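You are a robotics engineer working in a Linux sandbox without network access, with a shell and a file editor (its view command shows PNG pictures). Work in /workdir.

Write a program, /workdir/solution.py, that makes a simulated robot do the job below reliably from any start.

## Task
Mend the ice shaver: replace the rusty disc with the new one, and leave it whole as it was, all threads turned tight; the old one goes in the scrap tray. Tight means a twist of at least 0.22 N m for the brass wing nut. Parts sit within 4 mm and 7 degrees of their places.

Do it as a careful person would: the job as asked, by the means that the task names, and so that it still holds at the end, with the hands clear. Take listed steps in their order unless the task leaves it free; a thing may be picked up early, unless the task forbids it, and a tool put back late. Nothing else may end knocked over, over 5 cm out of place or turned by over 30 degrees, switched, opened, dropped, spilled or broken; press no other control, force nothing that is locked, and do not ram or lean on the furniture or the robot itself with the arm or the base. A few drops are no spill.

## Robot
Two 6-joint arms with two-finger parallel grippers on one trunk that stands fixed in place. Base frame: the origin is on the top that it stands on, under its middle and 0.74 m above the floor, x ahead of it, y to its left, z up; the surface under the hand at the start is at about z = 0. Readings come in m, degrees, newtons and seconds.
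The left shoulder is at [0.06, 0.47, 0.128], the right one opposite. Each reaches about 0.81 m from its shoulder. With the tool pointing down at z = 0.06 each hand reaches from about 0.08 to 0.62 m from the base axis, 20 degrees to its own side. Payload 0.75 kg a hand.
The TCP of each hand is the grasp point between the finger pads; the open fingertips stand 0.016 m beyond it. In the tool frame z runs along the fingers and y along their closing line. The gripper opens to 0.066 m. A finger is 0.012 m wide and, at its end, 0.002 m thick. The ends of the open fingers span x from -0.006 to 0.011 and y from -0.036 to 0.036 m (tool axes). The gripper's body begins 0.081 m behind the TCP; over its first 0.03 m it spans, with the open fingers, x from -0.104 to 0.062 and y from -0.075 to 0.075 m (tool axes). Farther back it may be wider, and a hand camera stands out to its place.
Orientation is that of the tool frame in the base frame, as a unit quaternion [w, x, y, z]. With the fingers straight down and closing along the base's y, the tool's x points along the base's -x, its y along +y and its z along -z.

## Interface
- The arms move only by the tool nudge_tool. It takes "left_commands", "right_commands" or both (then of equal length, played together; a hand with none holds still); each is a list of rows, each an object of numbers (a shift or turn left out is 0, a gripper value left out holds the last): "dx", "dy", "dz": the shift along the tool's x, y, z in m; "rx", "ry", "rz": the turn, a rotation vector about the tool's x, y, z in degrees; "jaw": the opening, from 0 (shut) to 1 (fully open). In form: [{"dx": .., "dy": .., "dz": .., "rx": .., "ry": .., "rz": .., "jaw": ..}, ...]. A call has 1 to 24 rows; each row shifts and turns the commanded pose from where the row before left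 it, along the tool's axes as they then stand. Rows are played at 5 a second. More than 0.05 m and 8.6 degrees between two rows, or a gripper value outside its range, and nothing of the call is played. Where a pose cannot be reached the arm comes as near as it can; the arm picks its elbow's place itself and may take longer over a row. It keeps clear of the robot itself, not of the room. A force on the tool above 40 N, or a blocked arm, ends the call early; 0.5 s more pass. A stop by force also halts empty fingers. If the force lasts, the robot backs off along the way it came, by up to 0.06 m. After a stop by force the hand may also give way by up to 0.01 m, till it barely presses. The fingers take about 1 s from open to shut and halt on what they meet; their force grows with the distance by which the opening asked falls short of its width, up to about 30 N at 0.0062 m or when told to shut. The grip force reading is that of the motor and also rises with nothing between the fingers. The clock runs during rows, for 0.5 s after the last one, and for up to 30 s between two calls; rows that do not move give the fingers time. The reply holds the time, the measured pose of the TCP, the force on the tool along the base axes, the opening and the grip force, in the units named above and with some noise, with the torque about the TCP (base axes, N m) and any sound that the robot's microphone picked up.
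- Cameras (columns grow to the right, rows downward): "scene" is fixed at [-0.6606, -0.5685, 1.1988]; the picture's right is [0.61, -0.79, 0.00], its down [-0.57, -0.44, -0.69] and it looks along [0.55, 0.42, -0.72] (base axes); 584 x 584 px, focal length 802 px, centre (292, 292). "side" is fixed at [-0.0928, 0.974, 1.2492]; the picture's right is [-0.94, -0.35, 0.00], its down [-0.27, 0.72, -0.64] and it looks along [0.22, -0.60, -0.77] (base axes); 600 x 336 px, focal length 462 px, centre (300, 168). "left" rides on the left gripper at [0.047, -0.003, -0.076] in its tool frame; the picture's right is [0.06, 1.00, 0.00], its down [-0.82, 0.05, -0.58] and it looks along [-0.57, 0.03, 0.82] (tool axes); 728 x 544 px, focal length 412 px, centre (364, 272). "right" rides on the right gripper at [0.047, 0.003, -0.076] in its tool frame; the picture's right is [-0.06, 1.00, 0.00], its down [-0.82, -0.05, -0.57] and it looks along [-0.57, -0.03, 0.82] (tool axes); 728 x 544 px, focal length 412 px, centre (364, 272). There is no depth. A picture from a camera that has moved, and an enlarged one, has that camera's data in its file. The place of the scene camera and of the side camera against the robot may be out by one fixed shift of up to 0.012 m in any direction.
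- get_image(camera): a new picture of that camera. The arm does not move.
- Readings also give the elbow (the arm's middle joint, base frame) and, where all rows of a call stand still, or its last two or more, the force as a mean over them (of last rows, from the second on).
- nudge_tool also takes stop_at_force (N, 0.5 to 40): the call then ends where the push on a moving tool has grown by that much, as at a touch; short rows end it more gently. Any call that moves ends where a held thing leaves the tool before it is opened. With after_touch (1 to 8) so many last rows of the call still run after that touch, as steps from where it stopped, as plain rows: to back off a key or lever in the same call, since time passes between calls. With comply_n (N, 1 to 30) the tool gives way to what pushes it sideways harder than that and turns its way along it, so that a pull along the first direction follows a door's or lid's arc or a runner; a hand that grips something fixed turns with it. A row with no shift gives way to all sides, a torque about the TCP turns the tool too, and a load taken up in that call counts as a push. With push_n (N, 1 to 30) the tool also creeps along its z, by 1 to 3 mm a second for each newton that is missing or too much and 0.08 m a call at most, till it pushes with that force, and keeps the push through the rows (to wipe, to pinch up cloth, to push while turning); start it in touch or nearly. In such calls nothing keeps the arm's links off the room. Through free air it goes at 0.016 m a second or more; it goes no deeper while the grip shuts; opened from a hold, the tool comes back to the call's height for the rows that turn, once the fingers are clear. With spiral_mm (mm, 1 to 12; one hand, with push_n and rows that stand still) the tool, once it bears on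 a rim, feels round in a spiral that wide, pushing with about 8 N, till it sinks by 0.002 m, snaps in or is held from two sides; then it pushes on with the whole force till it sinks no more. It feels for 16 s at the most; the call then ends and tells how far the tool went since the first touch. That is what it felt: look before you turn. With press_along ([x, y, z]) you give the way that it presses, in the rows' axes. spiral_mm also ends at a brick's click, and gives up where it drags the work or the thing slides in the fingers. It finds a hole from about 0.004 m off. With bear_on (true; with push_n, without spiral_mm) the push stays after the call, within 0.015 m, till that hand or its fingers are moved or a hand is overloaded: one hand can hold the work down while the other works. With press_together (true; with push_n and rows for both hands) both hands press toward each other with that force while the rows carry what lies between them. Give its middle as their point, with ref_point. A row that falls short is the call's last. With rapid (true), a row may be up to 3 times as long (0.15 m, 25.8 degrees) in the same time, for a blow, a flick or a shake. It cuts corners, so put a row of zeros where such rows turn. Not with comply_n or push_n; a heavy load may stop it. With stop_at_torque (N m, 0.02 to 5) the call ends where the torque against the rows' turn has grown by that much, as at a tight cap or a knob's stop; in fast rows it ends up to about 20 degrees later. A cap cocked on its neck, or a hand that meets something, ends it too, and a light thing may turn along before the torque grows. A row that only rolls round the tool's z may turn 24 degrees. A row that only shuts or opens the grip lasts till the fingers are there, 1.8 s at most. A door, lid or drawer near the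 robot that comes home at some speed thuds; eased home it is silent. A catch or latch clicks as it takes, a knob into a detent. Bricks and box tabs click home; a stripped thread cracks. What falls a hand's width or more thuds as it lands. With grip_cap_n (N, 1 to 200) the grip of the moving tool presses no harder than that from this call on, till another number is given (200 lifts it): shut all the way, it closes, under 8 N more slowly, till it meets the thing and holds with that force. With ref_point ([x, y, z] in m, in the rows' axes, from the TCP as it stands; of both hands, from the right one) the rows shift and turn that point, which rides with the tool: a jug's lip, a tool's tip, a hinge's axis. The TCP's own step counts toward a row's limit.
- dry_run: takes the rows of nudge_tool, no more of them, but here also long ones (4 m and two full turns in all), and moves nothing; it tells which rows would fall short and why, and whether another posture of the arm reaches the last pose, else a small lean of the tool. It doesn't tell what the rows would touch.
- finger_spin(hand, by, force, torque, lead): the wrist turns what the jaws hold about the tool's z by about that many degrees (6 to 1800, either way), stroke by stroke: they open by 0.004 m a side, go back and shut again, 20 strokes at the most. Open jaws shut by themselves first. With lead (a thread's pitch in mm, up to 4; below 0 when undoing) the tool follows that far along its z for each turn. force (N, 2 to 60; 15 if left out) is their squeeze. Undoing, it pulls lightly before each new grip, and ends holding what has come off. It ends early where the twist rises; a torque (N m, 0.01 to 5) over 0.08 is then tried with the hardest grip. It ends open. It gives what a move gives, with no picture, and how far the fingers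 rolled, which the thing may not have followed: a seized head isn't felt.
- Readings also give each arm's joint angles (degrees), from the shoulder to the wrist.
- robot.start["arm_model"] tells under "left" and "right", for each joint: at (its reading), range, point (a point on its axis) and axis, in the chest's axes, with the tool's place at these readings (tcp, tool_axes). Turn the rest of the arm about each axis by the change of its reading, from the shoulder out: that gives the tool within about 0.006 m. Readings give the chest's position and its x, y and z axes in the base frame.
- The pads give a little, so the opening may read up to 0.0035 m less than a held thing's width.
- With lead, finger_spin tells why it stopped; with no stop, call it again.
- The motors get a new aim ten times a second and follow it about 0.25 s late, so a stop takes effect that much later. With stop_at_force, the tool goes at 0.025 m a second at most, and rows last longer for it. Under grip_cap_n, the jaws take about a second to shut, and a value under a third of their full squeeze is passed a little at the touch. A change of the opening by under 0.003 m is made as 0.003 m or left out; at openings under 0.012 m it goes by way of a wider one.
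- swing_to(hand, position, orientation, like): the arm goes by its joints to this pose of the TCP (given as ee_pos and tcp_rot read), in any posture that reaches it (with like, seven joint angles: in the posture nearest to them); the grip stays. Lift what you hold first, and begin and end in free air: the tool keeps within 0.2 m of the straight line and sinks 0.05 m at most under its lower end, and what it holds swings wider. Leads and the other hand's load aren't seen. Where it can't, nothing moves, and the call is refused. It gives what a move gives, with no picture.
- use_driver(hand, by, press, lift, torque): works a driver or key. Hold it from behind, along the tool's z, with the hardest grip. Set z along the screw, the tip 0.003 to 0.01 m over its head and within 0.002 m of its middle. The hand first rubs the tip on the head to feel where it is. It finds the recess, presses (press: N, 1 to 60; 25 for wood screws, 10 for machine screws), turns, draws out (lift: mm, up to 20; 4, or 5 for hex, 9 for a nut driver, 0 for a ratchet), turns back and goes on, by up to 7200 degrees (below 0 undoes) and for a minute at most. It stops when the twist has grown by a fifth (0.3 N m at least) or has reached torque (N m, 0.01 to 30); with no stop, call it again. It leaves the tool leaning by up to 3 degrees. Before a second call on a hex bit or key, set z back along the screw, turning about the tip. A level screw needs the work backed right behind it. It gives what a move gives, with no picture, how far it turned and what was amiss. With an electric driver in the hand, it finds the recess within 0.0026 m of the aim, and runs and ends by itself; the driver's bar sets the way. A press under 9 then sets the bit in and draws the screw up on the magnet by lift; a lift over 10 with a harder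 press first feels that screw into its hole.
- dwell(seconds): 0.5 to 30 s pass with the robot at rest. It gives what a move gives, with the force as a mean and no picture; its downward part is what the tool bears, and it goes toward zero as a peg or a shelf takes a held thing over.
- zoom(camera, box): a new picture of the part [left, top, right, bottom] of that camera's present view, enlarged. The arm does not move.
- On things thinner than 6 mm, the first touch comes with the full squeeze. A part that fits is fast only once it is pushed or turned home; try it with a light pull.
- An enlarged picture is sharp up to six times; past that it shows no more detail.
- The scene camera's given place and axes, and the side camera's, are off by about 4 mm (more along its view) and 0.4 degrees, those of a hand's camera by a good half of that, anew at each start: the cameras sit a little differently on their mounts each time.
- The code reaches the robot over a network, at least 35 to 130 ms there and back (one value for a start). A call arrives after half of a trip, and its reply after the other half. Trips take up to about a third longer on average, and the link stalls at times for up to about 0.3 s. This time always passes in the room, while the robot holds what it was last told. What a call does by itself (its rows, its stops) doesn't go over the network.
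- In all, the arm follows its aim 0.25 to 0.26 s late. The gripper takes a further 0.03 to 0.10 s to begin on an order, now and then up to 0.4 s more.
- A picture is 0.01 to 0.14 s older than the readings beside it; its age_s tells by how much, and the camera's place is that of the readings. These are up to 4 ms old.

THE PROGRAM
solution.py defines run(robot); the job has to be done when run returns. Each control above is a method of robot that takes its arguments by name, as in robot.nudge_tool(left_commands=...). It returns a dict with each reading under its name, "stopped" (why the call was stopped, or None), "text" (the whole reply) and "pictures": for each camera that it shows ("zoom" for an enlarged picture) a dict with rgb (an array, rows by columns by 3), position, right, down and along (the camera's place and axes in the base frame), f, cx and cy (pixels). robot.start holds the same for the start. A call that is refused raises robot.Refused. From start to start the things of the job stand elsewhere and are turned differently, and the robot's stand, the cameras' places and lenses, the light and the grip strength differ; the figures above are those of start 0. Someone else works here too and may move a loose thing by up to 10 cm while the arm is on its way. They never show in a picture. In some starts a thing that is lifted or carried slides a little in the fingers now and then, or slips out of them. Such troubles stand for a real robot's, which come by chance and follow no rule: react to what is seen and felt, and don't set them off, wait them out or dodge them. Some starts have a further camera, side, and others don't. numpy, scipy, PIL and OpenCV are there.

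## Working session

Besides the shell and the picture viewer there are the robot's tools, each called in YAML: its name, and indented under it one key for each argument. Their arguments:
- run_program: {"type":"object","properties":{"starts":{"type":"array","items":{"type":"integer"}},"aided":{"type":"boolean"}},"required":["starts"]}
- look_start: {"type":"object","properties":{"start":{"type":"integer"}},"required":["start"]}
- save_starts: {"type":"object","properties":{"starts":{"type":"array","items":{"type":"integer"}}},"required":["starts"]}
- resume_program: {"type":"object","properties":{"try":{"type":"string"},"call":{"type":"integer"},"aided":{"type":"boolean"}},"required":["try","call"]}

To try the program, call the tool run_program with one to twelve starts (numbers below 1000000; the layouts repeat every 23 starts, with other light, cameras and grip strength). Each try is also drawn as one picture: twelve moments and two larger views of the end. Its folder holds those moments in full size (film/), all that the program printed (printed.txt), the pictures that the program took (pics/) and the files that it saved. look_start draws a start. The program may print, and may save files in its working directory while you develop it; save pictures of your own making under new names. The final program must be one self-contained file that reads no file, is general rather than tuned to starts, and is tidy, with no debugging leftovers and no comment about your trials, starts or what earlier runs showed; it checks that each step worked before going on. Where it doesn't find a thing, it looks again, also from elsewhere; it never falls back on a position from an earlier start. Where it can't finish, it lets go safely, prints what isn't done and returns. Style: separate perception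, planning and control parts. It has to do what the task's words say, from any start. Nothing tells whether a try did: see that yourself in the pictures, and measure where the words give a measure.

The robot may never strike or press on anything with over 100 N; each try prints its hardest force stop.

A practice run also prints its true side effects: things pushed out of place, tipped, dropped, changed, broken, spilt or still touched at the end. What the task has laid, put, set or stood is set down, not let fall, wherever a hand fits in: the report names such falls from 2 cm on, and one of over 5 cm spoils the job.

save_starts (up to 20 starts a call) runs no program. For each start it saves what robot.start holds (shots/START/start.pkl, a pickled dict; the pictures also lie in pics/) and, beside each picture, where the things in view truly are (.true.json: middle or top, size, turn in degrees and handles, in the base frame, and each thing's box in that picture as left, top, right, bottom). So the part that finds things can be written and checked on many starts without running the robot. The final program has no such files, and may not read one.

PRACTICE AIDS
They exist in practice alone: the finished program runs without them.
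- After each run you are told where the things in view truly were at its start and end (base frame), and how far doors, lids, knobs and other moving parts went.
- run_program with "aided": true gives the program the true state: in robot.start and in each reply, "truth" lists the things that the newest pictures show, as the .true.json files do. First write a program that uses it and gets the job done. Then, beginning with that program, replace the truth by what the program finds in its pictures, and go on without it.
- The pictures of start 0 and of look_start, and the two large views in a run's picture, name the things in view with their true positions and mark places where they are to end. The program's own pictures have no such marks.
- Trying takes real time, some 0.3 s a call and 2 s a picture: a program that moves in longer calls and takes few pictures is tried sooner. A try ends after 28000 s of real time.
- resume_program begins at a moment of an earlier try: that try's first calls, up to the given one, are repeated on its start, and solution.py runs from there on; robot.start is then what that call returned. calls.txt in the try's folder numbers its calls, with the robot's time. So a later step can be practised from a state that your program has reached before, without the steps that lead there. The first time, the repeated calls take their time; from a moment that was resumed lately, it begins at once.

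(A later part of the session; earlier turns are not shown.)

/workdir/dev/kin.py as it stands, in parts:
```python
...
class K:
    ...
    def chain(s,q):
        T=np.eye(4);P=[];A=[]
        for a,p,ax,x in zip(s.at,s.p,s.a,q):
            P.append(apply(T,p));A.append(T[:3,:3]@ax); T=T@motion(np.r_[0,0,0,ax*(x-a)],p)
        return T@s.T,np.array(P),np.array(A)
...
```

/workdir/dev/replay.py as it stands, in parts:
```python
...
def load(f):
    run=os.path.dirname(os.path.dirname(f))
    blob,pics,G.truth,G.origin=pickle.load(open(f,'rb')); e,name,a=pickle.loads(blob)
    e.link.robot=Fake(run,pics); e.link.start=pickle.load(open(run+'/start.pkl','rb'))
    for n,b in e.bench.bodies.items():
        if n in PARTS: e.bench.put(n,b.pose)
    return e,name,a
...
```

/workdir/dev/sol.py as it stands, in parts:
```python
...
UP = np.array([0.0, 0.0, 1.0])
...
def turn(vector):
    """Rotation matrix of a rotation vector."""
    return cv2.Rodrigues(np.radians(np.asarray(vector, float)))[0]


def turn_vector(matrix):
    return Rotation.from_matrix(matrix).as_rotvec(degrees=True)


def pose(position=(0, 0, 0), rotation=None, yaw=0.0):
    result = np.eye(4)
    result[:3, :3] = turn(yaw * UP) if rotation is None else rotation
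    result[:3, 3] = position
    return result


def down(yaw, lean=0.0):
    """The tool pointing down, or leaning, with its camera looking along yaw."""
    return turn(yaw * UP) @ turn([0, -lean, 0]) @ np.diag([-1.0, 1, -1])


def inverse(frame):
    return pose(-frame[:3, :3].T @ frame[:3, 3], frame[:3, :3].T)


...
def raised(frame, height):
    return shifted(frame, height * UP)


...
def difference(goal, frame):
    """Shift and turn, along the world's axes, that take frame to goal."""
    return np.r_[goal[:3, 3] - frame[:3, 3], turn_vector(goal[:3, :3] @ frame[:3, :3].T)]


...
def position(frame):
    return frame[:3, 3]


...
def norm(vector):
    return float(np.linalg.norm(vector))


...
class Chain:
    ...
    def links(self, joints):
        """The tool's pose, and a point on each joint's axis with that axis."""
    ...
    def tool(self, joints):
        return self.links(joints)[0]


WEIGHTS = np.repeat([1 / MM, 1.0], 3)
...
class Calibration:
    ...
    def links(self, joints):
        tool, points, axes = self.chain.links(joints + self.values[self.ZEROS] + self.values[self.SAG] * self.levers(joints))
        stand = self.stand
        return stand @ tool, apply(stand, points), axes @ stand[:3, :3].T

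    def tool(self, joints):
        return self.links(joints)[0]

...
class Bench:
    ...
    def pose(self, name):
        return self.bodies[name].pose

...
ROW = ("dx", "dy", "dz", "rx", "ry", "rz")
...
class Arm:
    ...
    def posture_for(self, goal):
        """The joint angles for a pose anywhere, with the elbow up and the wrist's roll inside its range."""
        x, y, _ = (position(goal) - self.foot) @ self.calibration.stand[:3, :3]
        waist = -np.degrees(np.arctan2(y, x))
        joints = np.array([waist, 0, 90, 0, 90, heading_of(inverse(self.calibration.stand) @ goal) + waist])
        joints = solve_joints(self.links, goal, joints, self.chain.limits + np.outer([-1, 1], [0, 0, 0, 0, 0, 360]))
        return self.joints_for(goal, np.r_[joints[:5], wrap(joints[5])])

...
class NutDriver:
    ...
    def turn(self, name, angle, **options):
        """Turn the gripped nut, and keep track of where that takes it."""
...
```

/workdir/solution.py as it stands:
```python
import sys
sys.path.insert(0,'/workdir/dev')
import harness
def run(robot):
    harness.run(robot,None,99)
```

```bash
cd /workdir && cat build.py lg && ls dev exp runs | head -120 && cat dev/harness.py 2>/dev/null; nproc; free -g
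```

```text
"""build.py final | dev [state.pkl [last step]]"""
import sys,glob
code=''.join(open(f).read() for f in sorted(glob.glob('/workdir/src/*.py')))
compile(code,'sol','exec')
open('/workdir/dev/sol.py','w').write(code)
if sys.argv[1]=='final': open('/workdir/solution.py','w').write(code)
else:
    state=sys.argv[2] if len(sys.argv)>2 and sys.argv[2]!='-' else None
    last=(int(sys.argv[3]) if sys.argv[3].isdigit() else sys.argv[3]) if len(sys.argv)>3 else 99
    open('/workdir/solution.py','w').write(f"import sys\nsys.path.insert(0,'/workdir/dev')\nimport harness\ndef run(robot):\n    harness.run(robot,{state!r},{last!r})\n")
print(len(code.splitlines()),'lines')
#!/bin/bash
# lg RUN FROM TO [width]
d=$(ls -d /workdir/runs/$1* | head -1); f=$d/log.txt; [ -f $f ] || f=$d/printed.txt
awk -v a=$2 -v b=$3 '{ if (match($0,/^  \[ *[0-9]+/)) n=substr($0,4,RLENGTH-3)+0; if (n>=a && n<=b) print }' $f | cut -c1-${4:-250}
dev:
__pycache__
base.py
base2.py
bundle.py
fit1.py
harness.py
kin.py
lib.py
lint.py
model0.py
model1.py
plot.py
replay.py
sol.py

exp:
e1.py

runs:
003_start3
004_start3
005_start3
006_start3
007_start10
007_start3
007_start4
008_start3
008_start4
009_start3
009_start4
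010_start3
011_start3
012_start3
013_start3
014_start3
015_start3
016_start3
016_start8
017_start3
018_start3
019_start3
020_start3
021_start3
022_start0
022_start1
022_start13
022_start21
022_start6
022_start7
022_start8
022_start9
023_start10
023_start11
023_start12
023_start2
023_start4
023_start5
023_start6
023_start7
023_start8
023_start9
import pickle,time,traceback,os,sys,functools
import numpy as np, cv2
import sol
from sol import *
np.set_printoptions(precision=1,suppress=True,linewidth=200,floatmode='fixed',sign=' ')
S6=np.repeat([1000,1],3)
class G: n=0; t=0; truth=[]; origin=None; pics=[]; depth=0; job=None; last=None; fits=[]; live=False; steps=[]
import builtins
def both(*a,**k):
    if G.live:
        with open('log.txt','a') as f: builtins.print(*a,file=f)
    if not G.live or not str(a[0]).startswith(('  [','==')): builtins.print('%d:'%G.n,*a,flush=True)
print=sol.print=both
def log(*a): print('  [%4d %5.0f]'%(G.n,G.t),*a)
class Wrap:
    def __init__(s,robot): s.r=robot; s.start=robot.start; s.Refused=robot.Refused
    def __getattr__(s,name):
        def f(**k):
            G.n+=1; r=getattr(s.r,name)(**k)
            G.t=r.get('time_s',G.t)
            if r.get('truth'): G.truth=r['truth']
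            if name in('get_image','zoom'):
                (c,p),=r['pictures'].items(); G.pics.append((G.n,c,{k:v for k,v in p.items() if k!='rgb'}))
            else: G.last=r
            tx=r.get('text','')
            if r.get('stopped'): log('STOPPED',r['stopped'],'|',tx[:300].replace('\n',' / '))
            elif any(w in tx for w in('sound','thud','click','crack','short','reach')): log('TEXT',[l for l in tx.split('\n') if any(w in l for w in('sound','thud','click','crack','short','reach'))])
            return r
        return f
sol.Link.__getstate__=lambda s:{k:v for k,v in s.__dict__.items() if k not in('robot','start')}
def fmt(P): return '(%.1f %.1f %.1f y%.1f t%.1f)'%(*(P[:3,3]*1000),yaw_of(P),tilt_of(P))
def fmtT(T): return '(%.1f %.1f %.1f h%.1f t%.1f)'%(*(T[:3,3]*1000),heading_of(T),180-tilt_of(T))
TN={WHEEL:'hand wheel',NUTS[0]:'brass wing nut',NUTS[1]:'brass wing nut',LEAFLET:'shaver leaflet'}
def true(name,P):
    ts=[t for t in G.truth if t['name']==TN.get(name,name)]
    if not ts or G.origin is None: return ''
    t=min(ts,key=lambda t:norm(np.array(t['centre'])-G.origin-P[:3,3]))
    c=(np.array(t['centre'])-G.origin)*1000; z=t['foot_top_z'][0]*1000
    me=corners_of([Body(PARTS[name].solids,P)]); mc=apply(P,centre_of(Body(PARTS[name].solids,pose())))*1000
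    return 'true(%.0f %.0f %.0f y%.0f t%d) err(%.1f %.1f %.1f y%.0f)'%(c[0],c[1],z,wrap(t['yaw']+90),t['tilt'],*(mc-c),wrap(yaw_of(P)-t['yaw']-90,PARTS[name].period))
_fit=sol.fit
def fit_(pictures,scene,names,movers,reach=6.0):
    r=_fit(pictures,scene,names,movers,reach); G.fits.append((pictures,dict(scene),names,movers,reach,r)); return r
sol.fit=fit_
def short(n): return n[0][0]+str(n[1]) if isinstance(n,tuple) else n.split()[-1][:5] if n not in NUTS else n[0]+'nut'
def sup(r): return ' '.join('%s %.2f/%d'%(short(n),*s) for n,s in r.items())
def eyes(name):
    f=getattr(sol.Eyes,name)
    @functools.wraps(f)
    def g(s,*a):
        top=G.depth==0; G.depth+=1; n0=G.n; t0=time.process_time()
        if top:
            G.fits=[]; pics=G.pics; G.pics=[]
            blob=pickle.dumps((s,name,a)) if G.live else None
            arm=a[0] if isinstance(a[0],sol.Arm) else None; T0=arm and arm.tool; W0=s.watcher and s.watcher.tool
        r='FAIL'
        try: r=f(s,*a); return r
        finally:
            G.depth-=1
            if top:
                if blob:
                    os.makedirs('snaps',exist_ok=True); G.k=getattr(G,'k',0)+1
                    pickle.dump((blob,G.pics,G.truth,G.origin),open('snaps/%04d_%03d_%s.pkl'%(n0+1,G.k,name),'wb'))
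                nm=next((x for x in a if isinstance(x,str)),arm and arm.load and arm.load.name)
                sc=s.scene(); out=[name,arm.side[0] if arm else '',nm or '',(fmt(r) if name=='spot' else '') if isinstance(r,np.ndarray) else '' if r is None else r]
                if nm in sc: out+=[fmt(sc[nm].pose),true(nm,sc[nm].pose)]
                if arm and arm.load: out+=['grip',fmtT(inverse(arm.load.pose))]
                if name in('measure','sight_shaver'): out+=['dT',difference(arm.tool,T0)*S6]
                if name=='measure' and W0 is not None: out+=['dW',difference(s.watcher.tool,W0)[:3]*1000]
                if name=='sight_fingers': out+=[arm.calibration.mount[:3,3]*1000]
                if name=='find_shaver': out+=[fmt(inverse(s.link.arms[0].calibration.stand))]
                fs=G.fits
                if len(fs)>4: out+=['|',' '.join('%.2f'%overall(x[5].values()).share for x in fs),'/%d'%overall(fs[-1][5].values()).count]
                else: out+=['|',' ; '.join(sup(x[5]) for x in fs)]
                log(*out,'%.1fs'%(time.process_time()-t0))
    setattr(sol.Eyes,name,g)
for n in('find_shaver','sight_fingers','sight_shaver','spot','locate','check_load','measure'): eyes(n)
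def traced(cls,name,say):
    f=getattr(cls,name)
    @functools.wraps(f)
    def g(s,*a,**k):
        n0=G.n; t0=time.process_time(); r='FAIL'; G.steps0=len(G.steps)
        try: r=f(s,*a,**k); return r
        finally:
            m=say(s,a,r,G.n-n0,time.process_time()-t0)
            if m: log(name,m)
    setattr(cls,name,g)
def force(arm): return 'F%s'%np.array(G.last[arm.side+'_force'])
traced(sol.Arm,'settle',lambda s,a,r,n,t:n and '%d %s'%(n,difference(a[0],s.tool)*S6))
traced(sol.Arm,'move',lambda s,a,r,n,t:G.steps.append(np.r_[difference(a[0],s.tool)[:3]*1000,G.last[s.side+'_force'][2]]))
traced(sol.Arm,'feel_to',lambda s,a,r,n,t:'%s %s %s lagz %s Fz %s xy %s'%(r,fmtT(s.tool),force(s),np.array(G.steps[-n:])[:,2],np.array(G.steps[-n:])[:,3],np.array(G.steps[-1][:2])))
traced(sol.Arm,'jaws',lambda s,a,r,n,t:a[0]==0 and '%.1f %s %s'%(s.width*1000,fmtT(s.tool),force(s)))
traced(sol.Arm,'roll',lambda s,a,r,n,t:'%.0f %s tw %.2f lag %.2f w %.1f %s'%(a[0],fmtT(s.tool),s.twist,(s.joints-s.aim)[5],s.width*1000,force(s)))
traced(sol.Arm,'steady_twist',lambda s,a,r,n,t:'%.3f'%r)
traced(sol.Worker,'travel',lambda s,a,r,n,t:'%s %s %d calls miss %s %.1fs'%(a[0].side[0],fmtT(a[1]),n,difference(a[1],a[0].tool)*S6,t))
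traced(sol.Planner,'parking',lambda s,a,r,n,t:'%s %.1fs'%(fmt(r) if isinstance(r,np.ndarray) else r,t))
traced(sol.NutDriver,'yields',lambda s,a,r,n,t:'%s %s %s'%(r,fmtT(s.arm.tool),force(s.arm)))
_send=sol.Arm.send
def send_(s,rows,aims,**k):
    j0=s.joints; a0=s.aim
    try: return _send(s,rows,aims,**k)
    finally:
        with open('trace.txt','a') as f:
            f.write('%d %.2f %s %d '%(G.n,G.t,s.side[0],len(rows))+' '.join('%.3f'%v for v in np.r_[a0,s.aim,j0,s.joints,s.middle,s.band,G.last[s.side+'_force'],G.last[s.side+'_wrist_torque']])+' '+(s.load.name.replace(' ','_') if s.load else '-')+'\n')
sol.Arm.send=send_
def run(robot,state,last):
    G.live=True
    w=Wrap(robot); first=0
    if state:
        job,first,G.n,G.origin,start=pickle.load(open(state,'rb')); job.link.robot=w; job.link.start=start
        for a in job.link.arms: a.read(robot.start)
        for n,b in job.bench.bodies.items():
            if n in PARTS: job.bench.put(n,b.pose)
    else:
        job=Job(w)
        G.truth=robot.start.get('truth',[])
        c=[t for t in G.truth if t['name']=='cross bar']
        if c: G.origin=np.array([*np.round(c[0]['centre'][:2],2),0])
    pickle.dump(job.link.start,open('start.pkl','wb'))
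    if isinstance(last,str):
        try: exec(open(last).read(),{**globals(),'job':job})
        except Exception: print(traceback.format_exc())
        return
    steps=job.steps(); t0=time.time()
    try:
        for i,(title,step) in enumerate(steps):
            if i<first: continue
            pickle.dump((job,i,G.n,G.origin,job.link.start),open('state_%d.pkl'%i,'wb'))
            print('== %d %s (call %d, %.0f s real)'%(i,title,G.n,time.time()-t0),flush=True)
            if i>last: return
            if not job.attempt(step):
                print('NOT DONE'); job.give_up(); return
        print('DONE (call %d, %.0f s real, cpu %.0f)'%(G.n,time.time()-t0,time.process_time()))
    except Exception: print(traceback.format_exc())
2
               total        used        free      shared  buff/cache   available
Mem:               3           0           3           0           0           3
Swap:              0           0           0
```

```bash
cd /workdir && for d in runs/023_*; do echo $d; grep -c . $d/calls.txt; grep -n "steady_twist" $d/log.txt | tail -12 | cut -c1-150; done | head -170
```

```text
runs/023_start10
1146
404:  [ 871  1085] steady_twist 0.002
418:  [ 887  1099] steady_twist 0.147
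424:  [ 899  1109] steady_twist -0.008
433:  [ 910  1118] steady_twist 0.370
494:  [1030  1274] steady_twist 0.011
509:  [1047  1289] steady_twist 0.133
511:  [1051  1292] steady_twist 0.169
517:  [1061  1300] steady_twist 0.012
527:  [1073  1310] steady_twist 0.336
529:  [1077  1314] steady_twist 0.439
runs/023_start11
1203
412:  [ 924  1157] steady_twist 0.014
424:  [ 938  1169] steady_twist 0.185
430:  [ 950  1178] steady_twist 0.013
438:  [ 960  1187] steady_twist 0.374
440:  [ 964  1190] steady_twist 0.451
500:  [1082  1339] steady_twist 0.029
514:  [1098  1352] steady_twist 0.141
516:  [1102  1355] steady_twist 0.166
522:  [1113  1363] steady_twist 0.020
528:  [1121  1370] steady_twist 0.323
532:  [1127  1375] steady_twist 0.369
534:  [1131  1378] steady_twist 0.452
runs/023_start12
319
runs/023_start2
1093
391:  [ 825  1063] steady_twist -0.007
406:  [ 842  1078] steady_twist 0.141
412:  [ 854  1087] steady_twist 0.001
421:  [ 865  1097] steady_twist 0.371
483:  [ 989  1254] steady_twist 0.025
496:  [1004  1267] steady_twist 0.136
498:  [1008  1270] steady_twist 0.206
504:  [1019  1279] steady_twist 0.025
513:  [1030  1288] steady_twist 0.436
runs/023_start4
694
runs/023_start5
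1114
390:  [ 824  1115] steady_twist 0.017
403:  [ 839  1128] steady_twist 0.157
409:  [ 852  1140] steady_twist 0.014
417:  [ 862  1149] steady_twist 0.338
419:  [ 866  1152] steady_twist 0.435
482:  [ 985  1313] steady_twist 0.008
499:  [1004  1331] steady_twist 0.154
505:  [1018  1342] steady_twist 0.015
514:  [1029  1353] steady_twist 0.387
runs/023_start6
381
runs/023_start7
1240
436:  [ 977  1259] steady_twist -0.000
451:  [ 994  1273] steady_twist 0.192
457:  [1004  1281] steady_twist 0.006
466:  [1015  1291] steady_twist 0.372
468:  [1019  1294] steady_twist 0.456
529:  [1125  1438] steady_twist 0.009
544:  [1142  1453] steady_twist 0.182
550:  [1154  1462] steady_twist 0.029
557:  [1163  1470] steady_twist 0.384
559:  [1167  1473] steady_twist 0.464
runs/023_start8
1180
399:  [ 895  1140] steady_twist 0.034
413:  [ 911  1154] steady_twist 0.179
419:  [ 921  1162] steady_twist 0.024
428:  [ 932  1172] steady_twist 0.462
492:  [1065  1338] steady_twist 0.018
506:  [1081  1352] steady_twist 0.136
508:  [1085  1355] steady_twist 0.182
514:  [1096  1364] steady_twist -0.006
522:  [1106  1373] steady_twist 0.365
runs/023_start9
1183
399:  [ 895  1126] steady_twist -0.003
415:  [ 913  1142] steady_twist 0.188
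421:  [ 924  1151] steady_twist 0.020
430:  [ 935  1160] steady_twist 0.381
432:  [ 939  1164] steady_twist 0.387
434:  [ 943  1167] steady_twist 0.514
496:  [1062  1322] steady_twist 0.035
509:  [1077  1335] steady_twist 0.157
511:  [1081  1338] steady_twist 0.193
517:  [1092  1347] steady_twist 0.025
525:  [1102  1356] steady_twist 0.367
527:  [1106  1359] steady_twist 0.424
```

```bash
cd /workdir && sed -n 405,445p runs/023_start11/log.txt | cut -c1-220; echo; sed -n 505,545p runs/023_start11/log.txt | cut -c1-220; ls runs/023_start11 | head -40; cat runs/023_start11/printed.txt | tail -30
```

```text
  [ 913  1146] jaws 14.8 (-0.3 77.6 183.4 h48.7 t0.1) F[ 1.7 -3.5 -0.3]
  [ 914  1148] roll -184 (0.6 78.4 182.7 h-134.2 t0.3) tw 0.05 lag 1.16 w 14.7 F[ 0.1  1.6  0.4]
  [ 916  1152] roll 183 (1.5 78.7 183.0 h48.5 t0.4) tw 0.02 lag -0.36 w 52.7 F[ 0.5  0.4  0.6]
  [ 918  1152] measure l left wing nut  (-0.1 78.6 162.7 y-23.2 t1.4) true(0 78 162 y157 t0) err(-0.2 0.3 -0.1 y-0) dT [-0.1  0.0  0.1 -0.1  0.0 -0.0] dW [-0.0  0.0  0.1] | frame 0.90/439 bar 0.94/294 spind 0.86/85 drum 
  [ 919  1154] settle 1 [ 0.5 -0.2 -0.4 -0.2  0.2 -0.3]
  [ 920  1154] roll 6 (-1.1 78.1 182.1 h53.4 t0.1) tw 0.02 lag 0.07 w 52.7 F[ 0.7 -3.1  2.8]
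  [ 921  1155] roll -6 (-0.8 78.5 181.2 h48.0 t0.2) tw -0.01 lag 0.60 w 52.7 F[ 0.5 -0.9  1.0]
  [ 924  1157] steady_twist 0.014
  [ 925  1159] jaws 14.7 (0.1 78.2 181.4 h47.8 t0.1) F[ 0.4 -1.8  0.1]
  [ 926  1160] roll -9 (-0.0 78.1 181.4 h39.0 t0.1) tw 0.03 lag 0.60 w 14.7 F[ 0.3 -3.1  0.2]
  [ 927  1160] roll -9 (-0.0 78.1 181.4 h30.1 t0.1) tw 0.04 lag 0.69 w 14.7 F[ 0.2 -1.7  0.7]
  [ 928  1161] roll -9 (0.1 78.1 181.4 h21.1 t0.1) tw 0.03 lag 0.61 w 14.7 F[-0.8 -1.1  0.3]
  [ 929  1162] roll -9 (0.1 78.1 181.3 h12.2 t0.1) tw 0.03 lag 0.76 w 14.7 F[ 0.2 -2.8 -0.2]
  [ 930  1163] roll -9 (0.1 78.1 181.3 h3.6 t0.1) tw 0.09 lag 1.10 w 14.7 F[ 0.6  0.7  1.1]
  [ 931  1164] roll -9 (0.1 78.1 181.3 h-5.8 t0.1) tw 0.05 lag 0.75 w 14.7 F[ 0.2 -1.3  1.3]
  [ 932  1164] roll -9 (0.1 78.1 181.2 h-14.9 t0.2) tw 0.02 lag 0.50 w 14.7 F[-0.3 -3.4  0.3]
  [ 933  1165] roll -9 (0.1 78.1 181.2 h-23.8 t0.2) tw 0.10 lag 0.68 w 14.7 F[ 0.1 -1.2 -0.5]
  [ 934  1166] roll -4 (0.0 78.2 181.2 h-27.3 t0.2) tw 0.13 lag 1.15 w 14.7 F[-0.2  0.3  0.1]
  [ 935  1167] roll -4 (-0.1 78.2 181.2 h-30.8 t0.4) tw 0.17 lag 1.60 w 14.7 F[-0.5 -0.9  0.6]
  [ 938  1169] steady_twist 0.185
  [ 940  1172] roll 10 (0.6 78.1 181.3 h-21.2 t0.5) tw -0.04 lag -0.13 w 52.7 F[ 0.0 -0.6  0.5]
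  [ 942  1172] measure l left wing nut  (0.4 78.4 162.1 y84.0 t1.8) true(0 78 162 y83 t0) err(0.1 0.2 -0.7 y1) dT [-0.1  0.2  0.0  0.1  0.1  0.0] dW [-0.0  0.1 -0.1] | frame 0.90/564 bar 0.91/248 spind 0.93/93 drum 0.96/
  [ 945  1174] settle 3 [-0.2  0.5  0.1 -0.0  0.1  0.0]
  [ 946  1175] roll 6 (4.1 78.0 181.5 h-12.3 t0.1) tw -0.02 lag -0.39 w 52.7 F[ 0.7 -6.7  0.8]
  [ 947  1176] roll -6 (4.0 78.1 181.6 h-17.5 t0.1) tw 0.03 lag 0.36 w 52.7 F[ 1.6 -8.0  0.6]
  [ 950  1178] steady_twist 0.013
  [ 951  1180] jaws 15.5 (3.5 77.1 181.7 h-17.7 t0.4) F[ 0.1 -3.1 -0.6]
  [ 952  1181] roll -9 (2.7 76.9 181.7 h-26.4 t0.4) tw 0.03 lag 0.81 w 15.0 F[-0.7 -2.9  0.0]
  [ 953  1181] roll -9 (2.3 76.7 181.9 h-34.0 t0.5) tw 0.28 lag 2.19 w 14.9 F[-2.7 -1.1  0.2]
  [ 954  1182] roll -4 (2.2 76.8 181.9 h-37.9 t0.6) tw 0.30 lag 2.29 w 15.0 F[-1.8 -3.1 -0.2]
  [ 955  1183] roll -4 (2.0 76.7 181.9 h-42.3 t0.7) tw 0.25 lag 1.87 w 15.4 F[-2.9 -2.7  1.0]
  [ 956  1184] roll -4 (1.7 76.7 181.9 h-46.2 t0.7) tw 0.30 lag 1.95 w 15.6 F[-2.3 -2.1  0.5]
  [ 957  1184] roll -4 (1.7 76.7 181.9 h-49.3 t0.8) tw 0.41 lag 2.78 w 15.7 F[-3.0 -3.1 -0.5]
  [ 960  1187] steady_twist 0.374
  [ 961  1188] roll -4 (1.6 76.6 181.9 h-52.5 t0.8) tw 0.51 lag 3.57 w 15.8 F[-3.1 -6.1  0.5]
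  [ 964  1190] steady_twist 0.451
  [ 968  1193] measure l left wing nut  (0.2 78.1 162.0 y73.5 t0.9) true(0 78 162 y74 t0) err(0.1 0.2 -0.8 y-1) dT [-0.0 -0.6 -0.1  0.1  0.1 -0.0] dW [ 0.1 -0.1 -0.1] | frame 0.89/616 bar 0.87/297 spind 0.83/117 drum 0.9
== 16 fit the right wing nut (call 968, 959 s real)
  [ 972  1205] travel l (96.9 145.8 109.3 h67.8 t0.2) 3 calls miss [ 0.6 -0.1 -0.3 -0.1 -0.1 -0.1] 0.2s
  [ 973  1205] locate l right wing nut True (96.7 146.5 1.2 y-22.5 t0.1) true(96 147 0 y-22 t0) err(0.7 -0.5 0.4 y-0) | rnut 0.92/77 0.2s
  [ 975  1208] travel l (96.7 146.5 50.7 h67.5 t0.1) 2 calls miss [-0.3  0.1 -0.0 -0.0 -0.1  0.4] 0.1s

  [1087  1343] roll -9 (-0.1 -77.8 182.3 h11.9 t0.7) tw 0.06 lag 0.71 w 14.7 F[  2.0 -12.9   4.2]
  [1088  1344] roll -9 (0.0 -77.8 182.3 h2.8 t0.8) tw 0.03 lag 0.63 w 14.7 F[  1.6 -12.6   3.2]
  [1089  1345] roll -9 (0.0 -77.8 182.3 h-6.0 t0.8) tw 0.06 lag 0.76 w 14.7 F[  2.3 -10.2   1.4]
  [1090  1346] roll -9 (0.0 -77.8 182.2 h-15.2 t0.7) tw 0.05 lag 0.53 w 14.7 F[ 1.0 -9.8  2.0]
  [1091  1346] roll -9 (0.0 -77.9 182.2 h-24.1 t0.7) tw 0.05 lag 0.65 w 14.7 F[  2.0 -10.7   1.6]
  [1092  1347] roll -9 (0.0 -77.9 182.2 h-33.0 t0.8) tw 0.02 lag 0.78 w 14.7 F[-0.2 -0.1  0.2]
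  [1093  1348] roll -9 (-0.0 -77.9 182.2 h-42.1 t0.8) tw 0.08 lag 0.68 w 14.7 F[-0.7 -0.9 -0.2]
  [1094  1349] roll -9 (-0.1 -77.9 182.1 h-50.6 t0.8) tw 0.12 lag 1.16 w 14.7 F[ 0.0 -1.2 -0.3]
  [1095  1350] roll -4 (-0.1 -77.9 182.1 h-54.5 t0.7) tw 0.18 lag 1.23 w 14.7 F[ 1.3 -7.2 -0.2]
  [1098  1352] steady_twist 0.141
  [1099  1353] roll -4 (-0.2 -77.8 182.1 h-58.2 t0.7) tw 0.19 lag 1.58 w 14.7 F[-0.8  0.0  0.0]
  [1102  1355] steady_twist 0.166
  [1104  1357] roll 10 (0.1 -77.0 182.4 h-48.3 t0.7) tw -0.02 lag -0.01 w 52.7 F[-0.2 -0.9 -0.7]
  [1106  1357] measure l right wing nut  (-0.0 -78.0 162.7 y56.3 t0.4) true(0 -78 162 y-125 t0) err(-0.1 -0.0 -0.1 y1) dT [-0.3  0.2  0.7  0.1 -0.2 -0.3] dW [-0.0 -0.0 -0.0] | frame 0.90/431 bar 0.94/283 spind 0.97/40 dr
  [1108  1360] settle 2 [ 0.6 -0.1  0.4 -0.2  0.1 -0.1]
  [1109  1360] roll 6 (0.8 -79.5 181.9 h-40.1 t0.3) tw -0.02 lag -0.28 w 52.7 F[-1.6 12.1 -4.4]
  [1110  1361] roll -6 (0.7 -79.6 181.9 h-45.6 t0.3) tw 0.02 lag 0.21 w 52.7 F[-1.4 10.1 -2.9]
  [1113  1363] steady_twist 0.020
  [1114  1365] jaws 15.5 (1.7 -79.5 181.7 h-45.5 t0.4) F[  2.8 -10.1   2.9]
  [1115  1366] roll -9 (1.2 -79.6 181.7 h-54.1 t0.5) tw 0.01 lag 0.79 w 15.0 F[ 1.3 -6.4  1.5]
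  [1116  1366] roll -9 (0.8 -79.6 181.7 h-61.8 t0.5) tw 0.27 lag 2.14 w 14.9 F[ 0.2 -2.6 -0.5]
  [1117  1367] roll -4 (0.7 -79.6 181.8 h-65.5 t0.4) tw 0.29 lag 2.46 w 15.0 F[-0.4  0.0 -0.1]
  [1118  1368] roll -4 (0.6 -79.9 181.6 h-69.5 t0.4) tw 0.40 lag 2.47 w 15.0 F[-0.2 -5.4 -0.1]
  [1121  1370] steady_twist 0.323
  [1122  1371] roll -4 (0.4 -79.9 181.7 h-73.6 t0.4) tw 0.28 lag 2.43 w 15.3 F[-0.9 -4.9  0.0]
  [1123  1372] roll -4 (0.3 -79.8 181.7 h-77.5 t0.4) tw 0.32 lag 2.43 w 15.6 F[-0.4 -2.3 -0.6]
  [1124  1372] roll -4 (0.1 -79.8 181.7 h-81.1 t0.4) tw 0.43 lag 2.95 w 15.6 F[-0.7  0.7 -0.7]
  [1127  1375] steady_twist 0.369
  [1128  1375] roll -4 (-0.1 -79.7 181.9 h-84.6 t0.3) tw 0.52 lag 3.40 w 15.7 F[-0.5 -0.1 -0.6]
  [1131  1378] steady_twist 0.452
  [1135  1381] measure l right wing nut  (-0.3 -78.0 162.6 y41.4 t0.8) true(0 -78 162 y-139 t0) err(-0.3 0.2 -0.2 y0) dT [-0.1 -0.9 -1.2  0.1  0.1 -0.1] dW [ 0.2 -0.0  0.1] | 0.89 0.83 0.77 0.83 0.83 /160 0.9s
== 17 fit the hand wheel (call 1135, 1118 s real)
  [1138  1390] travel l (-141.9 93.9 118.6 h-90.2 t0.2) 2 calls miss [-0.4 -1.8  0.8 -0.4  0.1  0.1] 0.1s
  [1139  1390] locate l hand wheel True (-140.8 97.7 0.9 y-0.1 t0.2) true(-140 98 0 y0 t0) err(-0.8 -0.4 -0.8 y-0) | wheel 0.87/387 0.2s
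  [1141  1393] travel l (-140.9 94.6 58.9 h-90.1 t0.2) 2 calls miss [-0.9 -0.2  1.3 -0.1  0.2 -0.2] 0.1s
  [1142  1393] locate l hand wheel True (-141.2 97.4 0.5 y-0.2 t0.2) true(-140 98 0 y0 t0) err(-1.2 -0.7 -1.3 y-0) | wheel 0.82/497 0.2s
  [1143  1394] settle 1 [-0.7 -0.1  0.2 -0.0  0.2  0.1]
  [1146  1396] feel_to True (-140.0 94.0 31.2 h-89.8 t0.4) F[ 0.5 -0.2  4.4] lagz [-0.6 -0.2 -0.7] Fz [ 4.3  4.5  4.4] xy [-1.2  0.2]
  [1156  1404] settle 10 [-0.5  0.3 -1.0  0.4 -0.2  0.2]
  [1157  1406] jaws 26.6 (-140.7 94.0 29.0 h-90.4 t0.3) F[-1.1 -3.0  0.0]
  [1159  1407] check_load l hand wheel True (-140.6 97.1 49.6 y-0.6 t0.3) true(-140 98 49 y0 t0) err(-0.5 -0.9 -1.1 y-1) grip (0.1 -3.5 28.4 h-90.1 t0.2) | wheel 0.87/497 0.2s
calls.txt
film
film.png
log.txt
pics
printed.txt
snaps
solution.py
start.pkl
state_0.pkl
state_1.pkl
state_10.pkl
state_11.pkl
state_12.pkl
state_13.pkl
state_14.pkl
state_15.pkl
state_16.pkl
state_17.pkl
state_18.pkl
state_2.pkl
state_3.pkl
state_4.pkl
state_5.pkl
state_6.pkl
state_7.pkl
state_8.pkl
state_9.pkl
trace.txt
743:     stopped in row 1 (left hand): the held thing left the tool; the commanded pose is now the measured one
1203: DONE (call 1203, 1183 s real, cpu 89)
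```

```bash
cd /workdir && grep -h "STOPPED\|TEXT" runs/02[23]_*/log.txt | cut -c1-170 | grep -v "torque\|twist" | head -60
```

```text
  [ 503   696] STOPPED stopped in row 6 (left hand): the held thing left the tool; the commanded pose is now the measured one | time_s: 696.5 / left_ee_pos: [0.2491, 0.36
  [ 742   948] TEXT ['heard: thud']
  [ 743   949] STOPPED stopped in row 1 (left hand): the held thing left the tool; the commanded pose is now the measured one | time_s: 948.6 / left_ee_pos: [0.2601, 0.41
  [ 190   294] STOPPED stopped in row 12 (left hand): the held thing left the tool; the commanded pose is now the measured one | time_s: 294.5 / left_ee_pos: [0.0892, 0.0
  [ 369   520] TEXT ["left hand out of reach, approached as far as the arm can: row 1 (row 1: the arm would meet the robot's body; short by 0.006 m and 1.0 degrees)"]
  [ 370   521] TEXT ["left hand out of reach, approached as far as the arm can: row 1 (row 1: the arm would meet the robot's body; short by 0.015 m and 1.0 degrees)"]
  [ 371   522] TEXT ["left hand out of reach, approached as far as the arm can: row 1 (row 1: the arm would meet the robot's body; short by 0.015 m and 1.0 degrees)"]
  [ 372   523] TEXT ["left hand out of reach, approached as far as the arm can: row 1 (row 1: the arm would meet the robot's body; short by 0.015 m and 1.0 degrees)"]
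  [ 373   524] TEXT ["left hand out of reach, approached as far as the arm can: row 1 (row 1: the arm would meet the robot's body; short by 0.015 m and 1.0 degrees)"]
  [ 374   524] TEXT ["left hand out of reach, approached as far as the arm can: row 1 (row 1: the arm would meet the robot's body; short by 0.015 m and 1.0 degrees)"]
  [ 375   525] TEXT ["left hand out of reach, approached as far as the arm can: row 1 (row 1: the arm would meet the robot's body; short by 0.014 m and 1.0 degrees)"]
  [ 376   526] TEXT ["left hand out of reach, approached as far as the arm can: row 1 (row 1: the arm would meet the robot's body; short by 0.015 m and 1.0 degrees)"]
  [ 377   527] TEXT ["left hand out of reach, approached as far as the arm can: row 1 (row 1: the arm would meet the robot's body; short by 0.015 m and 1.0 degrees)"]
  [ 378   528] TEXT ["left hand out of reach, approached as far as the arm can: row 1 (row 1: the arm would meet the robot's body; short by 0.015 m and 1.0 degrees)"]
  [ 379   528] TEXT ["left hand out of reach, approached as far as the arm can: row 1 (row 1: the arm would meet the robot's body; short by 0.014 m and 1.0 degrees)"]
  [ 380   529] TEXT ["left hand out of reach, approached as far as the arm can: row 1 (row 1: the arm would meet the robot's body; short by 0.015 m and 1.0 degrees)"]
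  [ 381   530] TEXT ["left hand out of reach, approached as far as the arm can: row 1 (row 1: the arm would meet the robot's body; short by 0.016 m and 1.0 degrees)"]
```

View /workdir/runs/023_start12/film.png

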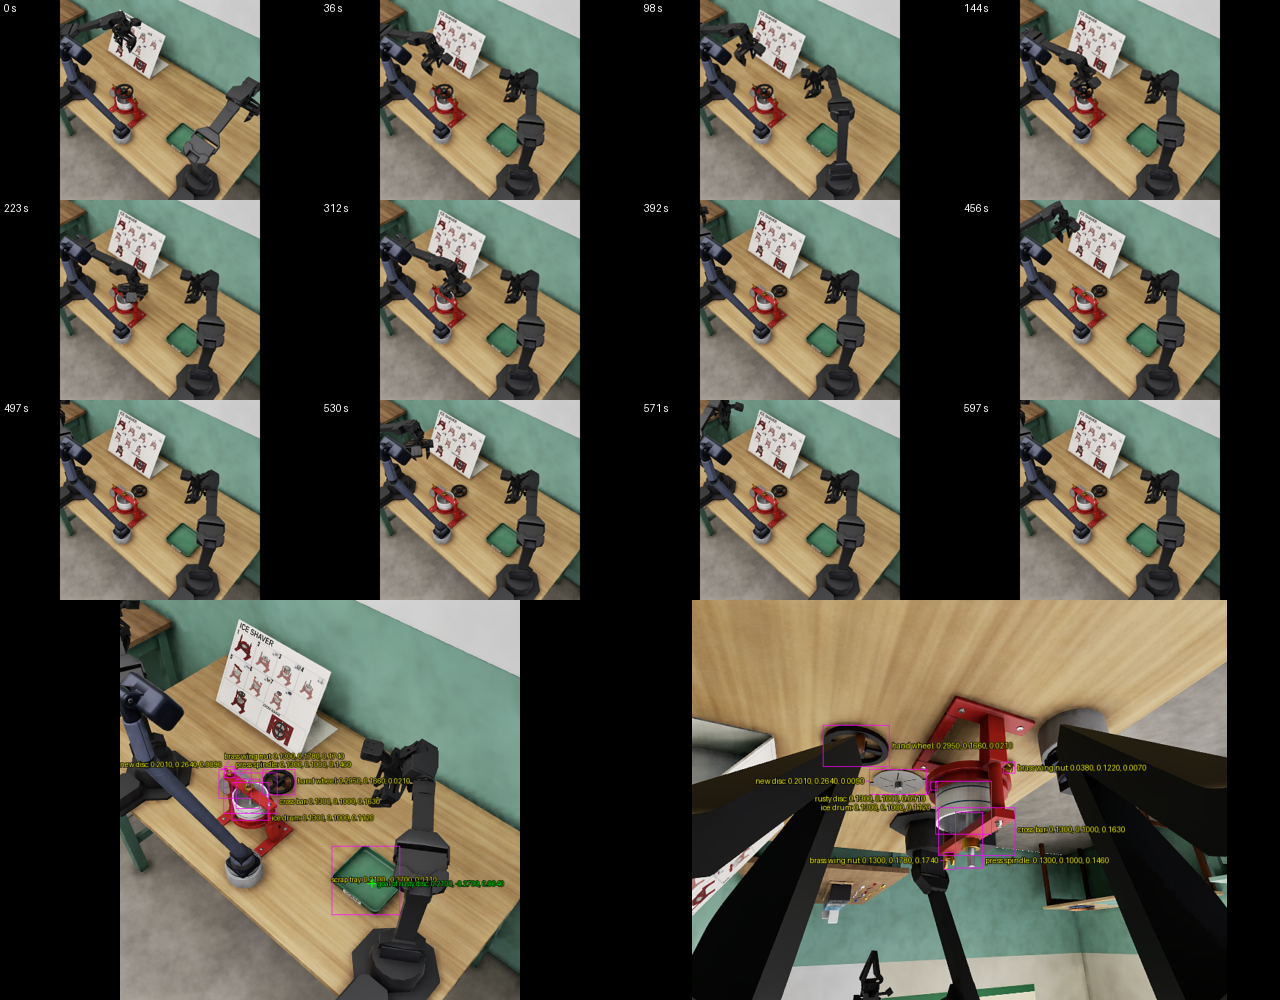

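```bash
cd /workdir && ./lg 023_start12 183 215 230; cat dev/replay.py; ls runs/023_start12/pics | tail -5
```

```text
  [ 184   287] yields True (-0.7 -78.3 192.5 h44.6 t0.5) F[-1.7  4.8 -6.5]
  [ 187   289] measure l right wing nut  (-0.5 -77.8 185.8 y114.6 t0.9) true(-1 -78 185 y115 t1) err(0.5 0.4 -0.0 y-0) grip (-0.3 0.6 19.9 h-70.0 t1.2) dT [ 0.2  0.1  0.4 -0.1 -0.1  0.1] dW [-0.2  0.1 -0.1] | frame 0.86/603 bar 0.
  [ 188   289] check_load l right wing nut True (-0.4 -77.9 186.0 y115.0 t1.1) true(-1 -78 185 y115 t1) err(0.5 0.3 0.2 y-0) grip (-0.2 0.5 19.7 h-70.3 t1.4) | rnut 0.78/115 0.3s
  [ 188   289] parking (-136.1 66.0 -1.5 y-19.7 t0.0) 0.1s
  [ 190   294] STOPPED stopped in row 12 (left hand): the held thing left the tool; the commanded pose is now the measured one | time_s: 294.5 / left_ee_pos: [0.0892, 0.0497, 0.2028] / left_tcp_rot: [-0.043, -0.149, 0.988, 0.016] 
  [ 190   294] travel l (-136.1 66.6 68.1 h-90.0 t1.4) 2 calls miss [ -95.1  126.3 -131.1    1.3   -0.6 -104.2] 0.2s
    stopped in row 12 (left hand): the held thing left the tool; the commanded pose is now the measured one
  [ 197   301] feel_to True (-42.2 -56.9 240.2 h14.1 t0.7) F[-1.1  9.3 -6.9] lagz [ 1.0  0.5  0.1 -0.1 -1.5] Fz [-5.9 -5.2 -5.8 -6.1 -6.9] xy [ 0.0 -1.6]
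  [ 200   312] travel l (0.0 -78.0 211.7 h-90.0 t0.0) 2 calls miss [-1.2 -1.2 -5.6  1.0 -0.4 -0.1] 0.2s
  [ 202   312] measure l right wing nut FAIL (0.0 -78.0 162.2 y0.0 t0.0) true(0 78 162 y0 t0) err(0.0 -156.0 -0.6 y0) dT [-0.0 -0.8 -1.1  0.1 -0.0 -0.0] dW [-0.1 -0.1 -0.1] | 0.81 0.31 0.26 0.32 0.32 /138 0.8s
    the right wing nut is not seen at the shaver
  [ 207   317] feel_to True (0.9 -77.2 255.7 h-89.9 t0.9) F[-3.5 13.9 -8.0] lagz [ 0.7  1.0  0.7  0.4] Fz [-6.7 -5.7 -7.6 -8.0] xy [ 0.4 -0.6]
  [ 210   317] spot  right wing nut  |  0.3s
  [ 210   317] spot  right wing nut  |  1.8s
  [ 210   317] spot  right wing nut (-94.9 24.4 -0.0 y-149.0 t0.0) | 0.79 0.87 0.82 0.82 0.78 0.84 0.75 0.81 0.84 0.86 0.89 0.87 0.82 0.87 /43 2.0s
  [ 212   326] travel l (-0.8 159.2 328.4 h-70.0 t0.0) 2 calls miss [ 1.1 -3.3 -1.5  0.7  0.1  0.3] 0.1s
  [ 215   326] spot  right wing nut (-81.3 16.6 0.0 y-143.0 t0.0) | 0.59 0.57 0.59 0.64 0.65 0.54 0.60 0.71 0.60 0.64 0.64 0.59 0.72 0.59 0.60 /31 1.7s
  [ 215   326] spot  right wing nut  |  2.0s
  [ 215   326] spot  right wing nut (-94.5 22.1 -0.0 y-152.7 t0.0) | 0.82 0.85 0.84 0.87 0.78 0.77 0.78 0.80 0.84 0.83 0.90 0.87 0.90 0.90 /39 2.1s
"""replay.py RUN CALL... : re-run the looks at these calls with the present code and draw them to /tmp/a.png"""
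import sys,glob,os; sys.path.insert(0,'/workdir/dev')
from harness import *
from PIL import Image
def overlay(pic,groups,others=(),scale=1.3,spacing=3):
    im=cv2.resize(pic.rgb.astype(np.uint8),None,fx=scale,fy=scale,interpolation=cv2.INTER_CUBIC)
    cols=[(0,255,255),(0,255,0),(255,0,255),(60,120,255),(255,255,255),(255,255,0),(255,128,0)]
    for k,b in enumerate(groups):
        if not any(s.trust>0 for s in b.solids): continue
        e,_=visible_edges(pic,[b],[g for g in groups if g is not b]+list(others),spacing)
        for p in (pic.project(e.point)+0.5)*scale-0.5:
            cv2.circle(im,(int(round(p[0]*16)),int(round(p[1]*16))),8,cols[k%len(cols)],-1,cv2.LINE_AA,4)
    return im
def sheet(ims,cols,out='/tmp/a.png',maxw=1900):
    h=max(i.shape[0] for i in ims);w=max(i.shape[1] for i in ims); cols=min(cols,len(ims))
    W=np.zeros((h*((len(ims)+cols-1)//cols),w*cols,3),np.uint8)
    for k,i in enumerate(ims): W[(k//cols)*h:(k//cols)*h+i.shape[0],(k%cols)*w:(k%cols)*w+i.shape[1]]=i
    if W.shape[1]>maxw: W=cv2.resize(W,None,fx=maxw/W.shape[1],fy=maxw/W.shape[1],interpolation=cv2.INTER_AREA)
    Image.fromarray(W).save(out)
class Fake:
    def __init__(s,run,pics): s.run,s.pics=run,list(pics)
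    def get_image(s,**k):
        n,c,d=s.pics.pop(0); G.n=n
        return {'pictures':{c:{**d,'rgb':np.array(Image.open(glob.glob(f'{s.run}/pics/{n:03d}_{c}.png')[0]).convert('RGB'))}}}
    zoom=get_image
def rundir(r): return glob.glob(f'/workdir/runs/{r}*')[0] if not os.path.isdir(r) else r
def load(f):
    run=os.path.dirname(os.path.dirname(f))
    blob,pics,G.truth,G.origin=pickle.load(open(f,'rb')); e,name,a=pickle.loads(blob)
    e.link.robot=Fake(run,pics); e.link.start=pickle.load(open(run+'/start.pkl','rb'))
    for n,b in e.bench.bodies.items():
        if n in PARTS: e.bench.put(n,b.pose)
    return e,name,a
def replay(f):
    e,name,a=load(f)
    try: getattr(e,name)(*a)
    except Failure as x: print('   ',x)
    return e,name,a
def drawn(fitted):
    pictures,scene,names,movers,reach,r=fitted
    B={n:Body(b.solids,moved(b.pose,[m for m in movers if n in m.bodies])) for n,b in scene.items()}
    return [overlay(p.seen_from(moved(p.camera,[m for m in movers if p in m.pictures])),[B[n] for n in names],[b for n,b in B.items() if n not in names]) for p in pictures]
def snap(run,call): return [f for f in sorted(glob.glob(rundir(run)+'/snaps/*.pkl')) if int(os.path.basename(f)[:4])<=call][-1]
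if __name__=='__main__':
    ims=[]
    for c in sys.argv[2:]:
        f=snap(sys.argv[1],int(c)) if '_' not in c else glob.glob(rundir(sys.argv[1])+f'/snaps/*{c}*')[0]
        e,name,a=replay(f)
        if G.fits: ims+=drawn(G.fits[-1] if name in('measure','check_load') else max(G.fits,key=lambda x:overall(x[5].values()).share))
    sheet(ims,2)
346_left.png
347_scene.json
347_scene.png
348_side.json
348_side.png
```

```bash
cd /workdir && ./lg 023_start12 215 260 200 | grep -v "spot  right wing nut  |" | head -30; python3 - <<'E'
import pickle,glob
f=sorted(glob.glob('/workdir/runs/023_start12/snaps/*'))[-1]
b,p,t,o=pickle.load(open(f,'rb'))
for x in t:
    if 'nut' in x['name']: print(x)
E
ls runs/023_start12/pics | grep png | sed -n '40,80p' | tr '\n' ' '
```

```text
  [ 215   326] spot  right wing nut (-81.3 16.6 0.0 y-143.0 t0.0) | 0.59 0.57 0.59 0.64 0.65 0.54 0.60 0.71 0.60 0.64 0.64 0.59 0.72 0.59 0.60 /31 1.7s
  [ 215   326] spot  right wing nut (-94.5 22.1 -0.0 y-152.7 t0.0) | 0.82 0.85 0.84 0.87 0.78 0.77 0.78 0.80 0.84 0.83 0.90 0.87 0.90 0.90 /39 2.1s
  [ 216   338] travel l (-0.8 159.2 328.4 h-130.0 t0.0) 1 calls miss [-0.4  0.9  1.9 -0.4 -0.2 -0.2] 0.1s
  [ 219   338] spot  right wing nut (-93.4 31.2 -0.0 y6.7 t0.0) | 0.60 0.60 0.50 0.70 0.74 0.60 0.51 0.60 0.62 0.63 0.65 0.64 0.66 0.51 0.64 /37 1.7s
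  [ 219   338] spot  right wing nut (-84.2 16.7 0.0 y-89.8 t0.0) | 0.81 0.83 0.85 0.79 0.80 0.76 0.72 0.76 0.82 0.83 0.69 0.72 0.73 0.79 /41 1.7s
  [ 220   349] travel l (123.3 273.0 328.4 h-25.0 t0.0) 1 calls miss [ 0.7 -3.4  0.5  0.6 -0.1  0.1] 0.1s
  [ 223   349] spot  right wing nut (-94.8 27.6 0.0 y-91.1 t0.0) | 0.79 0.92 0.86 0.85 0.84 0.84 0.86 0.84 0.88 0.84 0.84 0.65 0.76 0.81 /39 2.0s
  [ 224   359] travel l (123.3 273.0 328.4 h-85.0 t0.0) 1 calls miss [-2.1  2.7  2.4 -0.2 -0.8 -0.3] 0.1s
  [ 227   359] spot  right wing nut (-94.2 28.0 0.0 y14.6 t0.0) | 0.83 0.94 0.83 0.88 0.85 0.81 0.83 0.85 0.88 0.78 0.87 0.71 0.73 0.77 /38 2.0s
  [ 228   370] travel l (130.6 441.2 328.4 h20.0 t0.0) 1 calls miss [ 2.0 -1.5  2.9  0.3 -0.3  0.4] 0.1s
  [ 231   370] spot  right wing nut (-84.4 15.9 0.0 y-164.7 t0.0) | 0.79 0.83 0.78 0.80 0.72 0.71 0.75 0.68 0.70 0.83 0.79 0.74 0.66 0.72 /41 2.1s
  [ 232   381] travel l (130.6 441.2 328.4 h-40.0 t0.0) 1 calls miss [-2.3 -0.3  2.2  0.4 -0.9 -0.0] 0.1s
  [ 235   381] spot  right wing nut (-95.2 28.1 -0.0 y-91.6 t0.0) | 0.83 0.83 0.83 0.80 0.77 0.82 0.84 0.88 0.88 0.86 0.78 0.79 0.74 0.73 /39 1.9s
  [ 236   391] travel l (16.9 565.3 328.4 h65.0 t0.0) 1 calls miss [-2.2 -0.5  3.8  0.4 -0.6  0.1] 0.1s
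  [ 239   391] spot  right wing nut (-83.7 15.9 0.0 y-165.4 t0.0) | 0.78 0.83 0.80 0.72 0.68 0.76 0.75 0.71 0.79 0.82 0.73 0.67 0.69 0.78 /41 1.8s
  [ 240   402] travel l (16.9 565.3 328.4 h5.0 t0.0) 1 calls miss [ 0.3 -0.5 -0.9 -0.2 -0.2 -0.4] 0.1s
  [ 243   402] spot  right wing nut (-94.4 23.2 -0.2 y-151.4 t0.0) | 0.79 0.84 0.77 0.75 0.68 0.73 0.75 0.77 0.80 0.82 0.88 0.69 0.86 0.76 /41 1.7s
    the right wing nut is not to be found
  [ 247   407] spot  right wing nut (-83.9 16.3 0.0 y-113.4 t0.0) | 0.84 0.71 0.75 0.79 0.74 0.77 0.73 0.76 0.80 0.80 0.72 0.77 0.80 0.75 /42 1.6s
  [ 249   423] travel l (-0.8 159.2 328.4 h-70.0 t0.0) 2 calls miss [ 1.6 -0.3 -3.8  0.7  0.3 -0.0] 0.1s
  [ 252   423] spot  right wing nut (-81.6 15.2 0.0 y18.9 t0.0) | 0.58 0.62 0.59 0.59 0.52 0.57 0.55 0.44 0.59 0.61 0.64 0.64 0.47 0.59 /39 1.3s
  [ 252   423] spot  right wing nut (-84.7 16.8 0.0 y-90.6 t0.0) | 0.82 0.83 0.82 0.73 0.68 0.70 0.76 0.72 0.76 0.73 0.61 0.72 0.71 0.73 /41 1.9s
  [ 253   434] travel l (-0.8 159.2 328.4 h-130.0 t0.0) 1 calls miss [-2.0  1.7 -3.0  0.8  0.6 -0.1] 0.1s
  [ 256   434] spot  right wing nut (-97.7 27.7 -0.0 y-30.8 t0.0) | 0.68 0.70 0.43 0.60 0.64 0.71 0.60 0.58 0.57 0.55 0.53 0.58 0.68 0.56 0.73 /39 1.7s
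  [ 256   434] spot  right wing nut (-95.5 28.7 0.0 y-93.4 t0.0) | 0.77 0.90 0.83 0.86 0.85 0.82 0.81 0.76 0.89 0.82 0.79 0.67 0.74 0.83 /39 1.8s
  [ 257   445] travel l (123.3 273.0 328.4 h-25.0 t0.0) 1 calls miss [ 2.5 -3.1 -1.5  0.5  0.1  0.3] 0.1s
  [ 260   445] spot  right wing nut (-94.1 28.0 0.0 y14.2 t0.0) | 0.82 0.91 0.82 0.88 0.81 0.84 0.85 0.87 0.88 0.86 0.82 0.71 0.75 0.83 /38 1.9s
{'name': 'brass wing nut', 'centre': [0.13, 0.178, 0.174], 'size': [0.04, 0.017, 0.023], 'yaw': -90.0, 'tilt': 0, 'foot_top_z': [0.162, 0.185]}
{'name': 'brass wing nut', 'centre': [0.038, 0.122, 0.007], 'size': [0.04, 0.017, 0.023], 'yaw': 127.0, 'tilt': 118, 'foot_top_z': [-0.006, 0.02]}
137_left.png 138_zoom.png 162_left.png 163_zoom.png 192_left.png 193_zoom.png 215_left.png 216_zoom.png 217_left.png 232_left.png 233_zoom.png 239_left.png 240_scene.png 241_side.png 244_left.png 245_scene.png 246_side.png 248_left.png 249_scene.png 250_side.png 252_left.png 253_scene.png 254_side.png 256_left.png 257_scene.png 258_side.png 260_left.png 261_scene.png 262_side.png 264_left.png 265_scene.png 266_side.png 268_left.png 269_scene.png 270_side.png 272_left.png 273_scene.png 274_side.png 276_left.png 277_scene.png 278_side.png 
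```

```bash
cd /workdir && cat > exp/e2.py <<'E'
import re,time
arm=job.left; robot=job.link.robot
def dry(path):
    poses=[arm.chain.tool(j) for j in [arm.aim,*path]]
    steps=[inverse(a)@b for a,b in zip(poses,poses[1:])]
    rows=[dict(zip(ROW,[*position(s).tolist(),*turn_vector(s[:3,:3]).tolist()])) for s in steps]
    return robot.dry_run(left_commands=rows)
def test(goal):
    up=arm.posture_for(raised(goal,0.15)); j=arm.posture_for(goal)
    if norm(WEIGHTS*difference(goal,arm.links(j)[0]))>1.5: return None,j
    r=dry(list(np.linspace(arm.aim,up,7)[1:])+[j])
    return r,j
t0=time.time()
for r_,b,h,z in((0.3,0,0,0.03),(0.166,-127,150,0.024),(0.12,-127,150,0.024)):
    r,j=test(pose(arm.foot+turn(b*UP)@[r_,0,z],down(h)))
    print(j,r and {k:v for k,v in r.items() if k!='pictures'},time.time()-t0)
E
python3 build.py dev - /workdir/exp/e2.py
```

```text
2085 lines
```

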